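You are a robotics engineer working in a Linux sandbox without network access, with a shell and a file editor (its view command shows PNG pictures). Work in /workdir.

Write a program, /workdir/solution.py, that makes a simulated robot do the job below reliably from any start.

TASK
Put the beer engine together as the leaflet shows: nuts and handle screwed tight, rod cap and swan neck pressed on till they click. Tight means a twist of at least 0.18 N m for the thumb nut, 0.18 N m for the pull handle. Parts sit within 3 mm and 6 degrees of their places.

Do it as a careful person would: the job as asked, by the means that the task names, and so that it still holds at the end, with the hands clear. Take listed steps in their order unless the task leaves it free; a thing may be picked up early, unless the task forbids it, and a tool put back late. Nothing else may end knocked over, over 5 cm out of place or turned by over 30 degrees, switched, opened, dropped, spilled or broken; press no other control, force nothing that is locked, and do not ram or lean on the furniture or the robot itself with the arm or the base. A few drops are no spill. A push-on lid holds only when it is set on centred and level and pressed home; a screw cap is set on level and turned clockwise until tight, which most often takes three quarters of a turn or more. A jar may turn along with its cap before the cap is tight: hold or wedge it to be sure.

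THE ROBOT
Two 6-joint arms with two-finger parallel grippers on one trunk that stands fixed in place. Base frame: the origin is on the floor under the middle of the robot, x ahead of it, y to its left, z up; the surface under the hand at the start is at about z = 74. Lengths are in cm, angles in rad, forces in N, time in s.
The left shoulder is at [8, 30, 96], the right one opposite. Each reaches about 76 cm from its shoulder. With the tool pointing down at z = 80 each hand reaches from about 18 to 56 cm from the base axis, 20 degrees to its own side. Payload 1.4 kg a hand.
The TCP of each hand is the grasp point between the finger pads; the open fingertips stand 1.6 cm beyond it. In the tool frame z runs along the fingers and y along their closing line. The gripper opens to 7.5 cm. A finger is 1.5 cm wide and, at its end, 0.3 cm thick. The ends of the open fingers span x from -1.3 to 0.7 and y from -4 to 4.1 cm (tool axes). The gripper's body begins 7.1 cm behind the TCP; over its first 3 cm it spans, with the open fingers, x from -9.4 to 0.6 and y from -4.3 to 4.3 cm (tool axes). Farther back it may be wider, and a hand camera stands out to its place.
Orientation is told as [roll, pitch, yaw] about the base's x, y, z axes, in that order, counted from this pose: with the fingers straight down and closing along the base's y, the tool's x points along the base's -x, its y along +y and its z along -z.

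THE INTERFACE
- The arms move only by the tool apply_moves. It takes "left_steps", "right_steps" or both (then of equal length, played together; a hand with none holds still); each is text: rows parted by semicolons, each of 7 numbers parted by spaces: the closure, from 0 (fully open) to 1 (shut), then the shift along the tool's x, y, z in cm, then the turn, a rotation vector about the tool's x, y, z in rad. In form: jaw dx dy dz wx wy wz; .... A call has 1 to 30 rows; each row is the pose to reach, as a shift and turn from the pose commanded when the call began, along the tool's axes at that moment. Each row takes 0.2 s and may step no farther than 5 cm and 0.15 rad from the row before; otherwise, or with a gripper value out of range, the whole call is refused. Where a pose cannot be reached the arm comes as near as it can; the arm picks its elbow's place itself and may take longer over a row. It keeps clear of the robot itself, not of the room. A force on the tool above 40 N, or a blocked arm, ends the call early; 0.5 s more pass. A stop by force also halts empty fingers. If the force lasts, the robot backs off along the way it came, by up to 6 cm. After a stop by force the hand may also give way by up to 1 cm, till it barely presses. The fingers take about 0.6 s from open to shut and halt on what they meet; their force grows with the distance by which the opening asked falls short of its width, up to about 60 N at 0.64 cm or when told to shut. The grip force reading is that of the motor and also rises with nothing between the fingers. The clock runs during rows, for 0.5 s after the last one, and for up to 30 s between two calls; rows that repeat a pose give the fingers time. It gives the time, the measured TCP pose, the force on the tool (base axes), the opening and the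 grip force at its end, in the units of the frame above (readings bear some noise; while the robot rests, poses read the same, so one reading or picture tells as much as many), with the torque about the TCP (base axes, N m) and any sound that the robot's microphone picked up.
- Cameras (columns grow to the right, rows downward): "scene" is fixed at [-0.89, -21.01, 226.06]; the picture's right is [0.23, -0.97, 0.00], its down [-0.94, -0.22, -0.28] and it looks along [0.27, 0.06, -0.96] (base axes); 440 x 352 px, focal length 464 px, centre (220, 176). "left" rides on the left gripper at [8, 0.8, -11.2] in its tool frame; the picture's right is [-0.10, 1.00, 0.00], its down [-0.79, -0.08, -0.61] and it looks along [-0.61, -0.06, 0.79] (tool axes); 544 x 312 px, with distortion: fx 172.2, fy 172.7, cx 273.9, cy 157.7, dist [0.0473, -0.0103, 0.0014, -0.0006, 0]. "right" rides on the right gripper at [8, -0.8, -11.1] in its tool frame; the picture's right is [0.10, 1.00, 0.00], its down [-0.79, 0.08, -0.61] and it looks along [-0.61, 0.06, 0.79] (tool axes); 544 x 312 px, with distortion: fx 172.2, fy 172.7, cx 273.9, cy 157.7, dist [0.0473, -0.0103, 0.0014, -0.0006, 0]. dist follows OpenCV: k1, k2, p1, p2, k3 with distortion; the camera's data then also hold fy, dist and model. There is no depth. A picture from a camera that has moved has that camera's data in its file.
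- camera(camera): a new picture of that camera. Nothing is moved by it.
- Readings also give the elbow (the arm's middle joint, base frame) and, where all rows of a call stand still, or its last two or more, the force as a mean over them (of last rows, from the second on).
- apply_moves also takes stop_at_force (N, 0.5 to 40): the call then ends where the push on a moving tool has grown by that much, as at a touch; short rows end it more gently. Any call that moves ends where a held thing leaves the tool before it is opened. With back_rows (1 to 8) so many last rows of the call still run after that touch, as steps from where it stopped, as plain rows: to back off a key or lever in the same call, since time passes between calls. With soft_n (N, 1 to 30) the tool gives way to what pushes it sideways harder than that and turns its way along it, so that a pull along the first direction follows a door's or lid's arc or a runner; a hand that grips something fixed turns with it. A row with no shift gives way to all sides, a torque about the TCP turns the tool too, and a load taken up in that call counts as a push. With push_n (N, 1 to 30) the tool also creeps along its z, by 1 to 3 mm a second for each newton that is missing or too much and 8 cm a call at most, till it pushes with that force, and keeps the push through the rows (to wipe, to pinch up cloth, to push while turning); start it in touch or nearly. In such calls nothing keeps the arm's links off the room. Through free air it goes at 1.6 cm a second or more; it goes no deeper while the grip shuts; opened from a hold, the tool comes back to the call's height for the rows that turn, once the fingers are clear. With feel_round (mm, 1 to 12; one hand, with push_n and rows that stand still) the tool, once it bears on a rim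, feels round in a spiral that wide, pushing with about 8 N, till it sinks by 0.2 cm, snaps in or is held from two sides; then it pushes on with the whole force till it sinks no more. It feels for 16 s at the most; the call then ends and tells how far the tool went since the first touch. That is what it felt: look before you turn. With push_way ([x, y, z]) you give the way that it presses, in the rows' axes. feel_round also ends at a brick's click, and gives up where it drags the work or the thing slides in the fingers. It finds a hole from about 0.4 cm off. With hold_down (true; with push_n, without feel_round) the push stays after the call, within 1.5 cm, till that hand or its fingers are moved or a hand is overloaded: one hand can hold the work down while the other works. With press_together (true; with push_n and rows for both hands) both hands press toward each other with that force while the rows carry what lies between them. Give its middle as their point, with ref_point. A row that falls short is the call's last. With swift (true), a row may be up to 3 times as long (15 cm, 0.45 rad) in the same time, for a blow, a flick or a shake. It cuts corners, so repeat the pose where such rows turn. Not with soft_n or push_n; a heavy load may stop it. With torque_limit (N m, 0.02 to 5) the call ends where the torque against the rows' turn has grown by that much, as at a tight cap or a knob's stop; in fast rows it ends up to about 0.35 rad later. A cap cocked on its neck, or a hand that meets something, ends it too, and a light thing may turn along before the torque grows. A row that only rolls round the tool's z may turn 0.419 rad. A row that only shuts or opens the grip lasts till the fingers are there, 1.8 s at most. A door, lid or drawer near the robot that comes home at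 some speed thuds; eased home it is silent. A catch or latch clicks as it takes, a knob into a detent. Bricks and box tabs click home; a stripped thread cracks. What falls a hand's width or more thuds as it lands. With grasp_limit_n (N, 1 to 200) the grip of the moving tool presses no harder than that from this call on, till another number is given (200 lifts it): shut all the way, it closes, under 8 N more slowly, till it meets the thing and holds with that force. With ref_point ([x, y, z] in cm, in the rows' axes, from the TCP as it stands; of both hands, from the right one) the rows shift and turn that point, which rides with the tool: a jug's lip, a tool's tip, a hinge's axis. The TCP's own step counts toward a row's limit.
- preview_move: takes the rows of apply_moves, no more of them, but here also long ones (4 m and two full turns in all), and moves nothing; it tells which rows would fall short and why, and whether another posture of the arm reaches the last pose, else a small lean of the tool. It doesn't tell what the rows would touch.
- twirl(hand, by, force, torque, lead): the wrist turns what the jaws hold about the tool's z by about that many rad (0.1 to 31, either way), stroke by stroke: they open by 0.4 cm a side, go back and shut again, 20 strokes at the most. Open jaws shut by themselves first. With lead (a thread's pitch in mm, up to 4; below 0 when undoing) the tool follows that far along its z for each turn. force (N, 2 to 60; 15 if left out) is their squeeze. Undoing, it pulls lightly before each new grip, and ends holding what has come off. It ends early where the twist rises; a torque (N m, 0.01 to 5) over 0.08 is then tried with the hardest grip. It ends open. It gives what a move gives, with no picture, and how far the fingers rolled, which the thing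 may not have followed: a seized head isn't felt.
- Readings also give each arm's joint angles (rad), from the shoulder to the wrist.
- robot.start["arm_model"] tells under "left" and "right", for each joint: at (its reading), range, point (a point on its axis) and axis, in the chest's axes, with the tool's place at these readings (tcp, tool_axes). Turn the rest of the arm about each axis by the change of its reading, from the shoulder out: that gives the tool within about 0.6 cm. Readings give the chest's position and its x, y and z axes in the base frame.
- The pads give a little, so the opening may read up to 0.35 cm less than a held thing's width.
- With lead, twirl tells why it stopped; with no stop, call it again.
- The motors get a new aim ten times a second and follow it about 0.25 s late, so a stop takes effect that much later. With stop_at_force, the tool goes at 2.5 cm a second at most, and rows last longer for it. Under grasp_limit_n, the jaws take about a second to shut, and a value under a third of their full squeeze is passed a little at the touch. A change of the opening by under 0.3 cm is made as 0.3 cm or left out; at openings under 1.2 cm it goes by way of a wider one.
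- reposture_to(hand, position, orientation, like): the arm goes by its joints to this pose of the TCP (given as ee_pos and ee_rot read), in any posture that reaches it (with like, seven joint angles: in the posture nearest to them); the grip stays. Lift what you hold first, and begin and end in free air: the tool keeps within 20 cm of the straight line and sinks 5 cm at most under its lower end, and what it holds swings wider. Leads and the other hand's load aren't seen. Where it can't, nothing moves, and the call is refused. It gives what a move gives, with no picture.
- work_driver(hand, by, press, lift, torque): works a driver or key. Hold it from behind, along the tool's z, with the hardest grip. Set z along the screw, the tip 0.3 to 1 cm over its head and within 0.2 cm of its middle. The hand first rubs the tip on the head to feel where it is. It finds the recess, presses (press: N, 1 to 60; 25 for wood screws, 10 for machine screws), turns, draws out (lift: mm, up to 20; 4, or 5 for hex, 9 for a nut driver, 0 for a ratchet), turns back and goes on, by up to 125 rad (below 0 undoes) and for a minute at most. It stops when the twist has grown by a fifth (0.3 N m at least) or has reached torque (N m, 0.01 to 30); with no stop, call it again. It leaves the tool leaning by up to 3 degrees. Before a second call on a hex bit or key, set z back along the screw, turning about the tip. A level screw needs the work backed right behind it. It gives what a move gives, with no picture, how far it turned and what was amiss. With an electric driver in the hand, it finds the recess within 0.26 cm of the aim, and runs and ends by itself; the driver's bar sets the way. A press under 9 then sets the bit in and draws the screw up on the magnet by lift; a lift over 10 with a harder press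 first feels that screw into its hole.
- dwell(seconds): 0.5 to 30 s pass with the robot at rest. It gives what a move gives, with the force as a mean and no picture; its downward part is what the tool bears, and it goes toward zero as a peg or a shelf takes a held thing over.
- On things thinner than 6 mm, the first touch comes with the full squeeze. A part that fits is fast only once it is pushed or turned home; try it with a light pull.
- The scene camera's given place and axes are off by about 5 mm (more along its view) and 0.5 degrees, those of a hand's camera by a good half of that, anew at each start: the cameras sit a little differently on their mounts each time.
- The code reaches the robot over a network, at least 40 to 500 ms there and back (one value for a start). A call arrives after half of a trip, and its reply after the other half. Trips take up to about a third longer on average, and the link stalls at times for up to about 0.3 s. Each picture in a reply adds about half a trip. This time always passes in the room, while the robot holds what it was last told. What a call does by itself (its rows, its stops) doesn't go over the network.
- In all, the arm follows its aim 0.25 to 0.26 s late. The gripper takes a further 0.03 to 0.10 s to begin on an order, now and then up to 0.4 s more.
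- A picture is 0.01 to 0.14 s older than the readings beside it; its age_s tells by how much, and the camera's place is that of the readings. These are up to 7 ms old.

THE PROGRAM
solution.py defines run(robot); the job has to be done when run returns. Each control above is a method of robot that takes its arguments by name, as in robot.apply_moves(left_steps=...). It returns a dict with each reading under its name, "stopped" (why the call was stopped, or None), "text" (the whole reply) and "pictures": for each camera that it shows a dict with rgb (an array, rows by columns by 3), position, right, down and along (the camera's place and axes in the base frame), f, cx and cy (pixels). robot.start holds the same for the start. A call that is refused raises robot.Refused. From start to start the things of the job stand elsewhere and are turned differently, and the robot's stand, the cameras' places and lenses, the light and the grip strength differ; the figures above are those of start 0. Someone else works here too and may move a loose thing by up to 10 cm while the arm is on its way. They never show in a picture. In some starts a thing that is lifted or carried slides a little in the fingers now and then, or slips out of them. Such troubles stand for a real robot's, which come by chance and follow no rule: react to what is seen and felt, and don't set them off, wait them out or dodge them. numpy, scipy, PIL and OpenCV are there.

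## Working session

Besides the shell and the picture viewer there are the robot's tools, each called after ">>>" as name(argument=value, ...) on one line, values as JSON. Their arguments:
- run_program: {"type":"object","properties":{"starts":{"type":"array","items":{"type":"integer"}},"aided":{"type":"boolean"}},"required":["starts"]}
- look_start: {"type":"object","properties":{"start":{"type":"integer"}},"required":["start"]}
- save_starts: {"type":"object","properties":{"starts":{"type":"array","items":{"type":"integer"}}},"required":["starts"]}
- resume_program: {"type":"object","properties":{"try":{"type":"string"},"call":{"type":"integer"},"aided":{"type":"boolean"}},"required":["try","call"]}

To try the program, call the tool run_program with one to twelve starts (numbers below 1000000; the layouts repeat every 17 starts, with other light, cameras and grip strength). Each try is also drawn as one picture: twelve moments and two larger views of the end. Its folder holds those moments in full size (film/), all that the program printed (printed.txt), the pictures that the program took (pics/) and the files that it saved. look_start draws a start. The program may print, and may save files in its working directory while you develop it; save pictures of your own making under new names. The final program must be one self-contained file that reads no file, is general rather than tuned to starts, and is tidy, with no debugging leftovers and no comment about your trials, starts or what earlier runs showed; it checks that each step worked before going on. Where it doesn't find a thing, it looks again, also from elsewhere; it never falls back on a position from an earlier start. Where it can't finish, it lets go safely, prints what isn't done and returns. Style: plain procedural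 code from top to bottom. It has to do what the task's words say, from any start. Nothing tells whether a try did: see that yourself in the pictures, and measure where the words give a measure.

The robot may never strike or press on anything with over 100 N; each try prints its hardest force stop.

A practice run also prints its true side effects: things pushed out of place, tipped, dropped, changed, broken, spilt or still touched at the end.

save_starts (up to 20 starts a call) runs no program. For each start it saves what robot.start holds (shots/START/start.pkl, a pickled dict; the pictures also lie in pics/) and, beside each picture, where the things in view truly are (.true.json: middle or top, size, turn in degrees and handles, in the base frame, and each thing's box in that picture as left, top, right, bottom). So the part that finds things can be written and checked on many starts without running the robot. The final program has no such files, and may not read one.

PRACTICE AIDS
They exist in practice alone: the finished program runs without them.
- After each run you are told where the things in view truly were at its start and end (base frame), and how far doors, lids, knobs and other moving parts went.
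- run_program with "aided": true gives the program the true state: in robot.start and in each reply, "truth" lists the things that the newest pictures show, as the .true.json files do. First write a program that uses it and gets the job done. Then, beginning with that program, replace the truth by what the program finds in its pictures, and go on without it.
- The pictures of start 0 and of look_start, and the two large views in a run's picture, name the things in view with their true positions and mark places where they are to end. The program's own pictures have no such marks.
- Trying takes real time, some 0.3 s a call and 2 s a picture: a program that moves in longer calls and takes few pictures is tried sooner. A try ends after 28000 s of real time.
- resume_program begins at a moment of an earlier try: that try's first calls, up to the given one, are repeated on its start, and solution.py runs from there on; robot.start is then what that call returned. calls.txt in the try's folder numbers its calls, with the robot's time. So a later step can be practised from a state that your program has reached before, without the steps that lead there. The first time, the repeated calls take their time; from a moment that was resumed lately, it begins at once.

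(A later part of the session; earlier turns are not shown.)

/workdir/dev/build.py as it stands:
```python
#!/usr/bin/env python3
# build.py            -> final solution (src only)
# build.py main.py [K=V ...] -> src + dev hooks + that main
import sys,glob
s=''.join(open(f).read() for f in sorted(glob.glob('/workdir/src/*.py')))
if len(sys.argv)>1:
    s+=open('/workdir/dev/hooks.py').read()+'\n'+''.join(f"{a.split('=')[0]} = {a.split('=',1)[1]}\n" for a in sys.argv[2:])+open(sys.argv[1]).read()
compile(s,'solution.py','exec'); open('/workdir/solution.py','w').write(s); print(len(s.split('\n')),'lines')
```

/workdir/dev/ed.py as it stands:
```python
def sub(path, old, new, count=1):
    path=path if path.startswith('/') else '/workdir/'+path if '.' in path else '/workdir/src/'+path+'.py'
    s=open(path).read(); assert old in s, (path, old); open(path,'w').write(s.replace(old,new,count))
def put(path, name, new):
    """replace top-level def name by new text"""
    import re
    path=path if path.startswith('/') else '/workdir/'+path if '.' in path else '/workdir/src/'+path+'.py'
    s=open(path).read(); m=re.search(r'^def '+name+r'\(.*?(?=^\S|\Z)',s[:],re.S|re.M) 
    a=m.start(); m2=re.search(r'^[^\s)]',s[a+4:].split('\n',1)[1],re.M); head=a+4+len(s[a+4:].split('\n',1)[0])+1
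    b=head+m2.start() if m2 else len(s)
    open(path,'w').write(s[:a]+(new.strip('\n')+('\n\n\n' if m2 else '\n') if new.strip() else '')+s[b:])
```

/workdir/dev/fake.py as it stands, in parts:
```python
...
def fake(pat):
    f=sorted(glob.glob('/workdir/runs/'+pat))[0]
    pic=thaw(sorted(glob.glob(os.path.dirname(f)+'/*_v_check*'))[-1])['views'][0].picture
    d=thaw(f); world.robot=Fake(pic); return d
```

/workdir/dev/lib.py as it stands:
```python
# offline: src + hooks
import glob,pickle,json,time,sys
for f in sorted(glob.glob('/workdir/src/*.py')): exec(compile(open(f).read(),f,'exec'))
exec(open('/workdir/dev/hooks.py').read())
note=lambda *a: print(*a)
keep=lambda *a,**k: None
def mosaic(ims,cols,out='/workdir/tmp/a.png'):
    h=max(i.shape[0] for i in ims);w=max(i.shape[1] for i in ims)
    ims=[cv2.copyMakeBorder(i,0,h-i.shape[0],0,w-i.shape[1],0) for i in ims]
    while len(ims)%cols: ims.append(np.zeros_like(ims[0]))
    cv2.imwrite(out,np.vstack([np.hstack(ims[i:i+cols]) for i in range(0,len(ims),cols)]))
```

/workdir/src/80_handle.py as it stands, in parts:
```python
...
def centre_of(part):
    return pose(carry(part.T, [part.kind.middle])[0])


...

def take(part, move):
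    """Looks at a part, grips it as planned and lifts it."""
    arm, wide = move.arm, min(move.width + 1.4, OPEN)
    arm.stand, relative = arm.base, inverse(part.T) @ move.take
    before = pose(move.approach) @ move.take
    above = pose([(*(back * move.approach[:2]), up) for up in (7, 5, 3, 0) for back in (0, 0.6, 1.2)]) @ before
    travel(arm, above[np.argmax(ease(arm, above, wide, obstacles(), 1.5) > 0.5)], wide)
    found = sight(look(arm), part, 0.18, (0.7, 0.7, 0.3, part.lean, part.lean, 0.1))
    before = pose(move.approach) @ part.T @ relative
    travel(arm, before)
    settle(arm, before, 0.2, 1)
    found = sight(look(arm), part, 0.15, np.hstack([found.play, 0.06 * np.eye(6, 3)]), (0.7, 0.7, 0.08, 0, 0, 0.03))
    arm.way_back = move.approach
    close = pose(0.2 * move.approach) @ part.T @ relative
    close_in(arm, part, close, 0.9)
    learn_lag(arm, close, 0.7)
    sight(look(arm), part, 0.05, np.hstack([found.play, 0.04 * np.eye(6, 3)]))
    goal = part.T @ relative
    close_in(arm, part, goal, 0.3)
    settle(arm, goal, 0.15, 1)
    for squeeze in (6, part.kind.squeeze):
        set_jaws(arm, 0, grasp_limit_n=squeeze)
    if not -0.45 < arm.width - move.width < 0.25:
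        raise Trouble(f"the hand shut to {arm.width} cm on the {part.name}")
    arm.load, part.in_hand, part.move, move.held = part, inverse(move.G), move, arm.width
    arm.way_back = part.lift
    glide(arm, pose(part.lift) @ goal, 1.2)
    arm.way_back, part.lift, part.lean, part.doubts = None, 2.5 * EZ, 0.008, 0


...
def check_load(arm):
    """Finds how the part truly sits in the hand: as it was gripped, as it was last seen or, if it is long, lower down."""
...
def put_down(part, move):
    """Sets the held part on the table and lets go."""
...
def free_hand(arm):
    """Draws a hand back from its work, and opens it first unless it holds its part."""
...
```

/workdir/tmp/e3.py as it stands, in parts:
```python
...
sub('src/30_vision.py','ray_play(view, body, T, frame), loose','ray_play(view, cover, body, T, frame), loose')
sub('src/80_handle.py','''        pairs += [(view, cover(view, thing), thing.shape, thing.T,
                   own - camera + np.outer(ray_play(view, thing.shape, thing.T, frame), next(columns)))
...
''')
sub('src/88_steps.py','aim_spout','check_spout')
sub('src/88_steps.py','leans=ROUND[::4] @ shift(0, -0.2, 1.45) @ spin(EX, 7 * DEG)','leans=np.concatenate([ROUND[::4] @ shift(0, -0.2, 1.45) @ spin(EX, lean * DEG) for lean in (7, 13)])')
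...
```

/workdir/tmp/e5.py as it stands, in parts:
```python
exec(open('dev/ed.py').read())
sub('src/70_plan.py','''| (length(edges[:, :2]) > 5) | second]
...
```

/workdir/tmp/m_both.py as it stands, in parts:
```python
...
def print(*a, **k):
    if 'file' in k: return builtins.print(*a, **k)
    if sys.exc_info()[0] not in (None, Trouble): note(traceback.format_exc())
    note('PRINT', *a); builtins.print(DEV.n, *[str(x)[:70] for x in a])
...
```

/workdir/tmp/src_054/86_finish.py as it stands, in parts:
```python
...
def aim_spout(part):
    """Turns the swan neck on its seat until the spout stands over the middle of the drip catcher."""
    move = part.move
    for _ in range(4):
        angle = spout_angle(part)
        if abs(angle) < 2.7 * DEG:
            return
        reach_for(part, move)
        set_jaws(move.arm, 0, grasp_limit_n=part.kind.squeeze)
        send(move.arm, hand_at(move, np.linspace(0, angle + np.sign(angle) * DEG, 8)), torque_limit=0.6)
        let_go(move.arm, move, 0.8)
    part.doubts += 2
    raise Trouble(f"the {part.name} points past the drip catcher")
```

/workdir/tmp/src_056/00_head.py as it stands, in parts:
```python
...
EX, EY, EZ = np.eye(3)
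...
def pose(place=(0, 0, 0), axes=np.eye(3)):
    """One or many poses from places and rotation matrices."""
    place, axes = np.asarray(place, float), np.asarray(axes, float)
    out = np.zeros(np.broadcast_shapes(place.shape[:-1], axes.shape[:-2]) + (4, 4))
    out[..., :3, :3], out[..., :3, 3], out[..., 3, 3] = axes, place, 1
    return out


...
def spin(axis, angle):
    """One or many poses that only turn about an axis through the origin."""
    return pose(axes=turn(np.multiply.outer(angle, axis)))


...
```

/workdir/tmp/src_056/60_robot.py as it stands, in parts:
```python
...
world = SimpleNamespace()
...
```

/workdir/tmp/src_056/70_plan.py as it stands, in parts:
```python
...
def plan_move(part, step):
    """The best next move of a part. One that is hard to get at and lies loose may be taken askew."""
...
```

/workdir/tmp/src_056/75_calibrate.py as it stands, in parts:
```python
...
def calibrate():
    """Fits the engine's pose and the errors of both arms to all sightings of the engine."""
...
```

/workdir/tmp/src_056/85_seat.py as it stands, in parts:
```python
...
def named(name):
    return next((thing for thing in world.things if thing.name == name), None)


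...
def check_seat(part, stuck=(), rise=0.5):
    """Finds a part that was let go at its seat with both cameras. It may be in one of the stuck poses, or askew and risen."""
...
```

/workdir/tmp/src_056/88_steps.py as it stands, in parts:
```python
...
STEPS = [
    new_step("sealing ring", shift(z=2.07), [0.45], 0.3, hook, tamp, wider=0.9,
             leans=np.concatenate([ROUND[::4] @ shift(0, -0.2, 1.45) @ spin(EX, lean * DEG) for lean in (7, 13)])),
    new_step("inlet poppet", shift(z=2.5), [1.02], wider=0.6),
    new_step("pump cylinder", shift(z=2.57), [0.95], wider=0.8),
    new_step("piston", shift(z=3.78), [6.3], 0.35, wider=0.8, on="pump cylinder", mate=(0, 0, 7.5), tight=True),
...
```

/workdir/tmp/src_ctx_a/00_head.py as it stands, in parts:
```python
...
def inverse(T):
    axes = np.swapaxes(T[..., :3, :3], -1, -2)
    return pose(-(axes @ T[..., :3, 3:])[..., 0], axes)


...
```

```bash
cd /workdir && cat > tmp/e.py <<'E'
exec(open('dev/ed.py').read())
sub('80_handle','''def take(part, move):
    """Looks at a part, grips it as planned and lifts it."""''','''def wrong_end(part, move):
    """The poppet's ends look alike, but its knob is thicker than its stem, so the opening tells which one is held."""
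    return part.name == "inlet poppet" and move.width < 2 and (move.arm.width + 0.095 > 1.2) != (move.width > 1.2)


def take(part, move):
    """Looks at a part, grips it as planned and lifts it, unless it proves to lie the other way round."""''')
sub('80_handle','''    arm.load, part.in_hand, part.move, move.held = part, inverse(move.G), move, arm.width
''','''    if wrong_end(part, move):
        part.T = part.T @ pose(2 * part.kind.middle) @ spin(EX, np.pi)
        return free_hand(arm)
    arm.load, part.in_hand, part.move, move.held = part, inverse(move.G), move, arm.width
''')
sub('88_steps','''    for _ in range(4):
        calibrate()
        move = plan_move(part, step)
        part.failures.append(move)
        take(part, move)
        part.failures.pop()
        if move.final:
            return
        check_load(move.arm)
        put_down(part, move)
''','''    for _ in range(5):
        calibrate()
        move = plan_move(part, step)
        part.failures.append(move)
        take(part, move)
        part.failures.pop()
        if move.arm.load and move.final:
            return
        if move.arm.load:
            check_load(move.arm)
            put_down(part, move)
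''')
E
python3 tmp/e.py; cat src/85_seat.py src/86_finish.py; grep -n "^def set_jaws" -A14 src/60_robot.py; cat tmp/f2.py | head -30
```

```text
# ---------------------------------------------------------------- seating parts

def named(name):
    return next((thing for thing in world.things if thing.name == name), None)


def target(step, move, gap):
    """The pose of the part when it is the gap short of its seat, for one or many gaps."""
    off = np.zeros(3)
    if step.support and np.max(gap) > step.guided:
        off = (carry(step.support.T, [step.mate]) - carry(world.engine @ step.support.seat, [step.mate]))[0] * (1, 1, 0)
    return pose(off + move.aside + np.multiply.outer(gap, way_out(step))) @ move.place


def hold_at(arm, place):
    """The tool pose that puts the held part at a pose."""
    return place @ inverse(arm.load.in_hand)


def gap_of(step, move, T=None):
    """How far a pose of the part is from the seat; without a pose, by the arm's readings."""
    T = now(move.arm) @ move.arm.load.in_hand if T is None else T
    return (T - move.place)[:3, 3] @ way_out(step)


def choose_stand(part, step, move):
    """Picks how the hand will stand at the seat, by how the part truly sits in it."""
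    G, widths, worth = held_grips(part)
    score, tools, backs = seat_stands(move.arm, part, step, G, widths)
    score *= worth * (length((G - G[0])[:, :3, 3]) < 0.5) * (pace(G, G[0]) < 4)
    if score.max() <= 0:
        raise Trouble(f"the {part.name} sits badly in the hand")
    best = np.unravel_index(score.argmax(), score.shape)
    move.place, move.back, move.aside = tools[best] @ inverse(G[best[1]]), backs[best], np.zeros(3)


def find_from_outside(arm, places, busy):
    """Corrects where a hand is whose own camera misses the engine, by two views of its load from the other hand."""
    part, watcher, views, tool = arm.load, other(arm), [], now(arm)
    for second in (True, False):
        post_watcher(watcher, part, places, busy, second)
        views.append(look(watcher))
    if all([locate(view, None) for view in views]):
        sights, play = [(view, cover(view, part)) for view in views], np.hstack([0.4 * np.eye(6, 3), grip_play(part)])
        found = fit(sights, part.shape, tool @ part.in_hand, tool, play, 8, True)
        if found.scores.min() > 0.15:
            arm.stand = moved(arm.stand, tool, play[:, :3] @ found.x[:3])


def bring(part, step, move):
    """Carries the part to before its seat and posts the other hand as a watcher."""
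    arm, first = move.arm, step.entries[0]
    check_load(arm)
    arm.stand = arm.base
    choose_stand(part, step, move)
    hovers = first + np.array([1.5, 1.2, 0.9, 0.6])
    hover = hovers[np.argmax(slack(arm, angles(arm, hold_at(arm, target(step, move, hovers)))) > 0.02)]
    places = target(step, move, [first, 0, hover])
    tools = hold_at(arm, places)
    travel(arm, tools[2])
    swept = [turned(tools[1], places[1], angle) for angle in np.arange(1, step.sweep, 5) * 5 * DEG]
    busy = [*tools, pose(move.back) @ tools[1], *swept]
    post_watcher(other(arm), part, places[:2], busy)
    check_load(arm)
    if measure(arm, step.support, afresh=True).counts[0] < 100:
        check_load(arm)
        find_from_outside(arm, places[:2], busy)
        measure(arm, step.support, afresh=True)
    move.in_hand = part.in_hand


def line_up(step, move, gap, within=0.12, rounds=3):
    """Brings the held part straight before its seat, by what both cameras show.

    It always comes in along the way to the seat, so that the joints' friction acts as it will further on.
    """
    arm = move.arm
    for gain in (0.9, 0.6, 0.6, 0.6)[:rounds]:
        goals = hold_at(arm, target(step, move, gap + np.array([0.4, 0.25, 0.1, 0])))
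        send(arm, np.concatenate([straight(now(arm), goals[0], 0.8), goals]))
        learn_lag(arm, goals[-1], gain)
        measure(arm, step.support)
        error = miss(arm.load.T, target(step, move, gap))
        if length(np.cross(error[:3], way_out(step))) < within and length(error[3:]) < 0.025:
            return


def advance(step, move, gap, most):
    """Moves the held part along its way until the readings put it at the gap, or the most force does not move it.

    A part that sticks is moved on by force, as aiming far ahead of it would bend the wrist and cock the part.
    """
    arm, way = move.arm, -way_out(step)
    (soft, strength), here = softness(arm, way), gap_of(step, move)
    told, bearing, force, gone = here, arm.bearing, arm.bearing, 0.3
    while here > gap + 0.08 and not world.clicked:
        goal = max(here - np.clip(0.25 + gone, 0.25, 0.7), gap)
        limit = max(min(most, strength) - (here - goal) / soft, 0)
        force, rows = min(force, limit), int(abs(told - goal) / 0.16) + 2
        send(arm, hold_at(arm, target(step, move, np.linspace(told, goal, rows)[1:])),
             np.outer(np.linspace(bearing, force, rows)[1:], way))
        gone, here, told, bearing = here - gap_of(step, move), gap_of(step, move), goal, force
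        if gone < 0.08 and force > limit - 1:
            return
        force = max(force + 0.8 * (here - goal) / soft + 2.3 * (gone < 0.08), 0)


def seen_gap(part, step, move):
    """Measures the gap in new pictures, as the readings miss how the arm bends and the part slides under a push."""
    measure(move.arm, step.support, bearing=True)
    return gap_of(step, move, part.T)


def enter(part, step, move, entry):
    """Tries with light touches, on a spiral round the aim, until the part has found the hole or peg at this gap."""
    pitch = 0.07 + 0.035 * any(failed is move for failed in part.failures)
    for attempt in range(14):
        move.aside = (world.engine @ step.seat @ spin(EZ, 2.4 * attempt))[:3, 0] * pitch * (np.sign(attempt) + np.sqrt(attempt))
        line_up(step, move, entry + 0.3, rounds=2 if attempt else 3)
        if pace(inverse(part.in_hand), inverse(move.in_hand)) > 3.5:
            raise Trouble(f"the {part.name} has turned in the hand")
        check_room(move.arm, hold_at(move.arm, move.place))
        for most in (7 + attempt / 4, 14, 21, 28)[:4 if step.tight else 2]:
            advance(step, move, max(entry - 0.9, -0.15), most)
            gap = seen_gap(part, step, move)
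            if gap < max(entry - 0.5, step.home) or world.clicked:
                return gap
            if gap > entry - 0.25:
                break
        if attempt > 3 and not part.sure:
            break
    raise Trouble(f"the {part.name} does not find its way in")


def insert(part, step, move):
    """Leads the part past each place where it has to enter, and on till it is home; gives the gap that is left."""
    move.arm.way_back = (step.entries[0] + 1) * way_out(step)
    gap = enter(part, step, move, step.entries[0])
    for entry in step.entries[1:]:
        advance(step, move, entry + 0.7, 10)
        gap = enter(part, step, move, entry)
    for most in (10, 18, 26, 26, 32, 32)[:6 if step.tight else 3]:
        if not world.clicked and (gap > step.home * (0.65 if step.tight else 1) or most == 10 and step.finish is release):
            with suppress(Trouble):
                advance(step, move, gap_of(step, move) - max(gap, 0) - (0.8 if step.tight else 0.3), most)
            gap = seen_gap(part, step, move)
    if gap > step.home + 0.5 * step.pressed and not world.clicked:
        raise Trouble(f"the {part.name} does not go home")
    return gap


def check_seat(part, stuck=(), rise=0.5):
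    """Finds a part that was let go at its seat with both cameras. It may be in one of the stuck poses, or askew and risen."""
    sights = seat_sights([look(arm) for arm in world.arms], part)
    fits = [fit(sights, part.shape, T, T @ pose(part.kind.middle), (0.12, 0.12, 0.22, 0.03, 0.03, 0.03), 5, True)
            for T in part.T @ [np.eye(4), *stuck]]
    askew = fit(sights, part.shape, part.T, part.T, (0.25, 0.25, rise, 0.13, 0.13, 0.06), 8, True)
    found = clearly_best([clearly_best(fits, 0.05), askew], 0.18)
    part.T = found.T
    return found


# ---------------------------------------------------------------- making parts fast

PITCH, STROKE_LOSS, LOOSE, TIGHT = 0.1, 6 * DEG, 0.12, 0.3


def release(part, step, move):
    """Eases the push on a seated part, all but a little on a tight one, and lets go of it."""
    glide(move.arm, hold_at(move.arm, target(step, move, gap_of(step, move, part.T) - 0.3 * step.tight)))
    let_go(move.arm, move, step.wider)


def lodge(part, step, move):
    """Slides a leaning part's low side against its stops, so that its high side will fall in, and lets go of it."""
    lean = move.place[:3, 2] - way_out(step)
    move.aside = move.aside + 0.45 * lean / max(length(lean), 0.08)
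    release(part, step, move)


def hook(part, step, move):
    """Draws the ring's low side against the boss, lowers its high side past the boss's rim and lets it fall."""
    arm, drawn = move.arm, pose(-0.28 * unit(move.place[:3, 2] * (1, 1, 0))) @ move.place
    level = pose(drawn[:3, 3] - 0.3 * EZ, upright_to(drawn[:3, 2]).T @ drawn[:3, :3])
    tools = hold_at(arm, between(drawn, level, np.linspace(0, 0.85, 6)))
    free = np.cumprod(ease(arm, shift(z=0.6) @ tools, move.width + step.wider, obstacles()) > 0)
    send(arm, np.concatenate([straight(now(arm), tools[0], 0.1), tools[:free.sum()]]))
    let_go(arm, move, step.wider)


def tamp(part):
    """Strokes the ring's high side down with the shut fingers, best laid across its wall, for as long as it sits askew."""
    arm, seat = part.move.arm, world.engine @ part.seat
    aside, swing, tilt = (a.ravel() * DEG for a in np.meshgrid(range(-40, 41, 10), range(0, 360, 15), range(10, 70, 5)))
    for out in (2.82, 2.72, 2.9):
        part.T = seat
        off, part.T = inverse(seat) @ check_seat(part).T, seat
        if off[2, 3] < 0.3 and off[2, 2] > np.cos(6 * DEG) or length(off[:2, 3]) > 0.8:
            return
        tips = pose(np.outer(0.3 * np.maximum(np.sin(swing), 0), EY)) @ pose([[(0, out, 3.4)], [(0, out, 2.7)], [(0, out + 0.1, 1)]])
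        strokes = (seat @ spin(EZ, np.arctan2(off[0, 2], -off[1, 2]) + aside) @ tips
                   @ spin(EZ, swing) @ spin(EY, -tilt) @ pose(axes=DOWN) @ shift(-0.47, 0, -1.55))
        score = np.min([ease(arm, shift(z=0.1) @ tools, 0, obstacles(part), 0.35) for tools in strokes], 0)
        if score.max() <= 0:
            break
        above, near, down = strokes[:, np.argmax(score * np.cos(aside) * (1.3 + np.sin(swing)))]
        set_jaws(arm, 0)
        travel(arm, above)
        arm.way_back = 2.5 * EZ
        find_hand(arm, CAMERA_PLAY, part)
        glide(arm, near, 0.3)
        learn_lag(arm, near, 0.7)
        send(arm, between(near, down, np.linspace(0, 1, 12)), np.outer(np.maximum(np.linspace(-2, 3, 12), 0), -EZ))
        back_off(arm)
    part.doubts += 1


def press(part, step, move):
    """Presses the held part on, straight and ever harder, until it clicks. The wrist may give out at the hardest pushes."""
    arm, way, across = move.arm, -way_out(step), np.zeros(3)
    goal = hold_at(arm, target(step, move, gap_of(step, move, part.T) - 0.2))
    for force in range(11, 39, 3):
        if not world.clicked:
            with suppress(Trouble):
                send(arm, [goal] * 2, force * way + across)
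                across += 0.5 * (arm.force - (arm.force @ way) * way)
    if not world.clicked:
        raise Trouble(f"the {part.name} does not click")
    seen_gap(part, step, move)
    release(part, step, move)


def hand_at(move, angle):
    """The tool round a threaded part, after one or many clockwise turns."""
    return turned(move.place @ shift(z=0.15) @ move.G, move.place, angle)


def turning_arc(part, move):
    """The turns between which the open hand keeps clear."""
    turns = np.arange(-10, 76, 2.5) * DEG
    free = ease(move.arm, hand_at(move, turns), move.width + 0.7, obstacles(part))
    blocked = free < min(0.45, 0.8 * free[4])
    turns = turns[~blocked & (np.cumsum(blocked) == np.cumsum(blocked)[4])]
    return turns[0], max(turns[-1], turns[0] + 12 * DEG)


def start_thread(part, step, move):
    """Sets the held part on its thread, gives it a first turn and opens the hand round it."""
    arm = move.arm
    advance(step, move, gap_of(step, move) - 0.5, 8)
    tool = hold_at(arm, target(step, move, seen_gap(part, step, move)))
    move.place, move.held = target(step, move, 0), max(arm.width, move.held - 0.1)
    arm.load, arm.way_back = None, move.back
    send(arm, turned(tool, move.place, np.arange(0, turning_arc(part, move)[1], 4 * DEG)))
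    set_jaws(arm, move.width + 0.6)


def wind(part, move, way):
    """Turns a part by about this way down its thread, in light strokes; ends open."""
    sense, angle = np.sign(way), abs(way) / PITCH * 2 * np.pi
    start, end = turning_arc(part, move)[::int(sense)]
    count = int(angle / (abs(end - start) - STROKE_LOSS)) + 1
    forth = np.linspace(start, start + sense * (angle / count + STROKE_LOSS), int(abs(end - start) / 0.14) + 2)
    stroke = np.r_[forth[-2::-1], start - 0.01 * sense, forth[1:], forth[-1] + 0.01 * sense]
    wide, shut = 1 - (move.width + 0.6) / OPEN, 1 - (move.held - 0.17) / OPEN
    jaws, each = np.r_[[wide] * (len(forth) - 1), [shut] * len(forth), wide], max(30 // len(stroke), 1)
    glide(move.arm, hand_at(move, forth[-1]))
    for done in range(0, count, each):
        repeats = min(each, count - done)
        send(move.arm, hand_at(move, np.tile(stroke, repeats)), jaws=np.tile(jaws, repeats), grasp_limit_n=200)
        learn_lag(move.arm, hand_at(move, stroke[-1]), 0.3)
    part.T = shift(z=-way) @ part.T


def thread_gap(part, move):
    """How far a part on its thread still is from its seat."""
    found = check_seat(part, rise=0.2)
    off = inverse(move.place) @ found.T
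    if found.score < 0.08 or length(off[:2, 3]) > 0.6 or off[2, 2] < np.cos(9 * DEG):
        raise Trouble(f"the {part.name} is not on its thread")
    part.T = move.place @ shift(z=off[2, 3])
    return off[2, 3]


def run_down(part, move):
    """Turns a part down its thread until it is nearly seated."""
    gap = thread_gap(part, move)
    for _ in range(int(gap / 0.15) + 3):
        way = min(gap - LOOSE, 0.2)
        if way > 0.025:
            wind(part, move, way)
            gap = (gap - way + thread_gap(part, move)) / 2
    if gap > LOOSE + 0.2:
        part.doubts += 1
        raise Trouble(f"the {part.name} does not run down its thread")


def tighten(part, move, torque):
    """Turns a part with the hardest grip until it stands up to the torque right at the start of a stroke."""
    arm, (start, end) = move.arm, turning_arc(part, move)
    for _ in range(int(25 / (end - start)) + 3):
        glide(arm, hand_at(move, start))
        settle(arm, hand_at(move, start), 0.1, 1)
        set_jaws(arm, 0, grasp_limit_n=200)
        if arm.width < move.held - 0.5:
            raise Trouble(f"the hand missed the {part.name}")
        before = now(arm)
        tight = (send(arm, hand_at(move, start + np.arange(1, 6) * 1.2 * DEG), torque_limit=torque)["stopped"]
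                 or send(arm, hand_at(move, np.arange(start + 7 * DEG, end, 2 * DEG)[:30]), torque_limit=0.8 * torque)["stopped"]
                 and abs(miss(before, now(arm))[5]) < 10 * DEG)
        set_jaws(arm, move.width + 0.6)
        if tight:
            return
    raise Trouble(f"the {part.name} does not get tight")


def leave(move):
    """Takes the open hand off a threaded part."""
    glide(move.arm, hand_at(move, 0))
    back_off(move.arm)
    resync(move.arm)


def reach_for(part, move):
    """Brings the open hand back round a threaded part, and the other hand to where it sees it."""
    arm, tool = move.arm, hand_at(move, 0)
    arm.stand = arm.base
    travel(arm, pose(move.back) @ tool, min(move.width + 0.8, OPEN))
    post_watcher(other(arm), part, part.T[None], [*hand_at(move, np.linspace(*turning_arc(part, move), 4)), now(arm)])
    arm.way_back = move.back
    for share, play in ((0.4, None), (0, CAMERA_PLAY)):
        find_hand(arm, play, part)
        glide(arm, pose(share * move.back) @ tool, 0.7)
        learn_lag(arm, pose(share * move.back) @ tool, 0.7)


def screw(part, torque=0):
    """Runs a part down its thread, and tightens it if a torque is given; ends with the hand round it."""
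    if part.move.arm.way_back is None:
        reach_for(part, part.move)
    run_down(part, part.move)
    if torque:
        tighten(part, part.move, torque)


def screw_loosely(part):
    """Runs the first nut down to just above the head, which it would lever up if it bore on it alone."""
    screw(part)
    head = named("cylinder head")
    dip, head.T = -(inverse(world.engine) @ check_seat(head).T)[2, 1], world.engine @ head.seat
    if dip > 1.5 * DEG:
        wind(part, part.move, -0.8 * dip - 0.05)
    leave(part.move)


def screw_pair(part):
    """Makes the second nut snug, then tightens the first and the second in turn."""
    first = next(thing for thing in world.things if thing.name == part.name and thing is not part)
    for nut, torque in ((part, 0.4 * TIGHT), (first, TIGHT), (part, TIGHT)):
        screw(nut, torque)
        leave(nut.move)


def screw_tight(part):
    screw(part, TIGHT)
    leave(part.move)


def spout_angle(part):
    """How far the swan neck is turned on its seat, by pictures from several sides."""
    part.T = seat = world.engine @ part.seat
    part.T = fit(seat_sights(close_views(part), part), part.shape, seat, seat, (0.06, 0.06, 0.1, 0.008, 0.008, 0.08), 8, True).T
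    return heading(inverse(seat) @ part.T)


def check_spout(part):
    """A swan neck that has clicked does not turn, so it has to come off again if it points the wrong way."""
    if abs(spout_angle(part)) > 3.2 * DEG:
        part.doubts += 2
        raise Trouble(f"the {part.name} points past the drip catcher")
161:def set_jaws(arm, width, **options):
162-    arm.jaw = float(np.clip(1 - width / OPEN, 0, 1))
163-    return play_rows(arm, arm.aim[None], **options)
164-
165-
166-def arm_body(arm, T=None):
167-    """The solids of a hand and of its arm, with the tool at T or where it stands."""
168-    T = now(arm) if T is None else T
169-    limbs = [s for c, r in zip(*limb_balls(arm, angles(arm, T))) for s in disc(r, -0.8 * r, 0.8 * r, BLACK, pose(c))]
170-    return [(shape([], unseen=hand_solids(arm.width, arm.told)), T), (shape([], unseen=limbs), np.eye(4))]
171-
172-
173-def look(arm, picture=None):
174-    """A new picture of the hand's camera, at its calibrated place."""
175-    view = prepare(picture or call("camera", camera=arm.side)["pictures"][arm.side])
exec(open("/workdir/dev/fake.py").read())
d=fake('055_start71/ck/0949_v_measure*'); part=d['part']; step=STEPS[11]; step.support=None; world.robot.least=5.5
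a=part.move.aside.copy(); lodge(part,step,part.move); print(world.engine[:3,:3].T@(part.move.aside-a))
f=find_at_seat(part,step); print(eng(f.T),is_home(step,f))
d=fake('055_start71/ck/0909_v_sight*'); part=d['part']; world.robot.least=5.5; part.doubts=9
m=plan_move(part,step); take(part,m); print('taken')
step=STEPS[14]; part=named('pull handle'); f=find_at_seat(part,step); check_seat(part,step.stuck,.2)Traceback (most recent call last):
  File "/workdir/tmp/e.py", line 16, in <module>
    sub('88_steps','''    for _ in range(4):
    ~~~^^^^^^^^^^^^^^^^^^^^^^^^^^^^^^^^^^^^^
            calibrate()
            ^^^^^^^^^^^
    ...<18 lines>...
                put_down(part, move)
                ^^^^^^^^^^^^^^^^^^^^
    ''')
    ^^^^
  File "<string>", line 3, in sub
AssertionError: ('/workdir/src/88_steps.py', '    for _ in range(4):\n        calibrate()\n        move = plan_move(part, step)\n        part.failures.append(move)\n        take(part, move)\n        part.failures.pop()\n        if move.final:\n            return\n        check_load(move.arm)\n        put_down(part, move)\n')
```

```bash
cd /workdir && python3 - <<'E'
s=open('tmp/e.py').read()
s="exec(open('dev/ed.py').read())\n"+s[s.index("sub('88_steps'"):].replace("88_steps","90_main")
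exec(s)
E
cat > tmp/f3.py <<'E'
exec(open("/workdir/dev/fake.py").read())
d=fake('056_start96/ck/0122_before_1*'); part=named('inlet poppet'); step=STEPS[1]; step.support=None; world.robot.least=1.04; part.doubts=9
print(part.T[2,2], centre_of(part)[:3,3]); m=plan_move(part,step); take(part,m); print('taken', m.arm.load, m.arm.width, part.T[2,2], centre_of(part)[:3,3])
m=plan_move(part,step)
d=fake('055_start71/ck/*_before_7*'); part=[t for t in world.things if t.name=='thumb nut'][0]; print(check_seat(part,rise=.2).score)
E
OMP_NUM_THREADS=1 python3 tmp/f3.py 2>&1 | cut -c1-160 | tail -22
```

```text
0.5877852522934157 [47.2  40.3  75.11]
PLAN inlet poppet left score 0.59 final True width 1.28 tilt 60 az -65 G [-1.05  0.    3.04]
sight inlet poppet score 0.19 [89] x [-0.4  1.  -0.2  0.   0.   0.  -0. ] stand [ 0.2  -0.49  0.06] est-true [-0.28  0.61 -0.09] true tilt 124 yaw 163.0 (est 93
sight inlet poppet score 0.17 [69] x [ 0.   0.1  0.2 -0.   0.   0.1  0.1 -0.1  0.1  0. ] stand [ 0.2  -0.49  0.02] est-true [-0.28  0.61 -0.09] true tilt 124 ya
sight inlet poppet score 0.08 [62] x [-0. -0.  0.  0.  0.  0. -0. -0.  0. -0. -0.  0.  0.] stand [ 0.2  -0.49  0.02] est-true [-0.28  0.61 -0.09] true tilt 124 
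taken None 1.8399750000000004 -0.587743675397145 [47.12 40.51 75.11]
PLAN inlet poppet left score 0.06 final False width 1.12 tilt 15 az 150 G [1.15 0.   0.1 ]
CHECK thumb nut [-0.01  4.34 11.45] z[ 0. -0.] yaw100.0 scores [0.01 0.  ] est-true [0.39 0.18 0.04] true tilt 0 yaw 133.0 (est 10) z [85.4, 87.0]
0.014626800691406922
```

```bash
cd /workdir && python3 dev/build.py dev/m_run.py RESUME=None LAST=14; cp -r src tmp/src_057; python3 -m pyflakes solution.py 2>/dev/null | head -5; grep -n "^def _[a-z_]*(r, " dev/hooks.py dev/m_run.py | cut -c1-120; rm -rf runs/056_*/pics
```

```text
2837 lines
dev/hooks.py:142:def _sight(r, view, part, *a, **k):
dev/hooks.py:149:def _load(r, part, views, *a):
dev/hooks.py:157:def _measure(r, arm, support=None, *a, **k):
dev/hooks.py:170:def _sights(r, views, part):
dev/hooks.py:173:def _spout(r, part):
dev/hooks.py:178:def _seat(r, part, *a, **k):
dev/m_run.py:18:def _rank(r, views, part, poses):
```

```bash
cd /workdir && grep -n "wrap_fn(" dev/hooks.py | cut -c1-110; grep -n "^_[a-z_]* = " dev/hooks.py; grep -n -A1 "^_[a-z_]* = " dev/hooks.py | grep def
```

```text
135:def wrap_fn(name, after):
146:wrap_fn('sight', _sight)
147:wrap_fn('sight_engine', lambda r, view: note('engine seen', view.arm.side, None if r is None else six(inve
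155:wrap_fn('find_in_hand', _load)
163:wrap_fn('measure', _measure)
168:wrap_fn('plan_move', _plan)
172:wrap_fn('seat_sights', _sights)
176:wrap_fn('spout_angle', _spout)
183:wrap_fn('check_seat', _seat)
40:_call = call
53:_prepare = prepare
185:_play = play_rows
192:_outside = find_from_outside
41-def call(name, **a):
54-def prepare(picture):
186-def play_rows(arm, aims, jaws=None, **o):
193-def find_from_outside(arm, places, busy):
```

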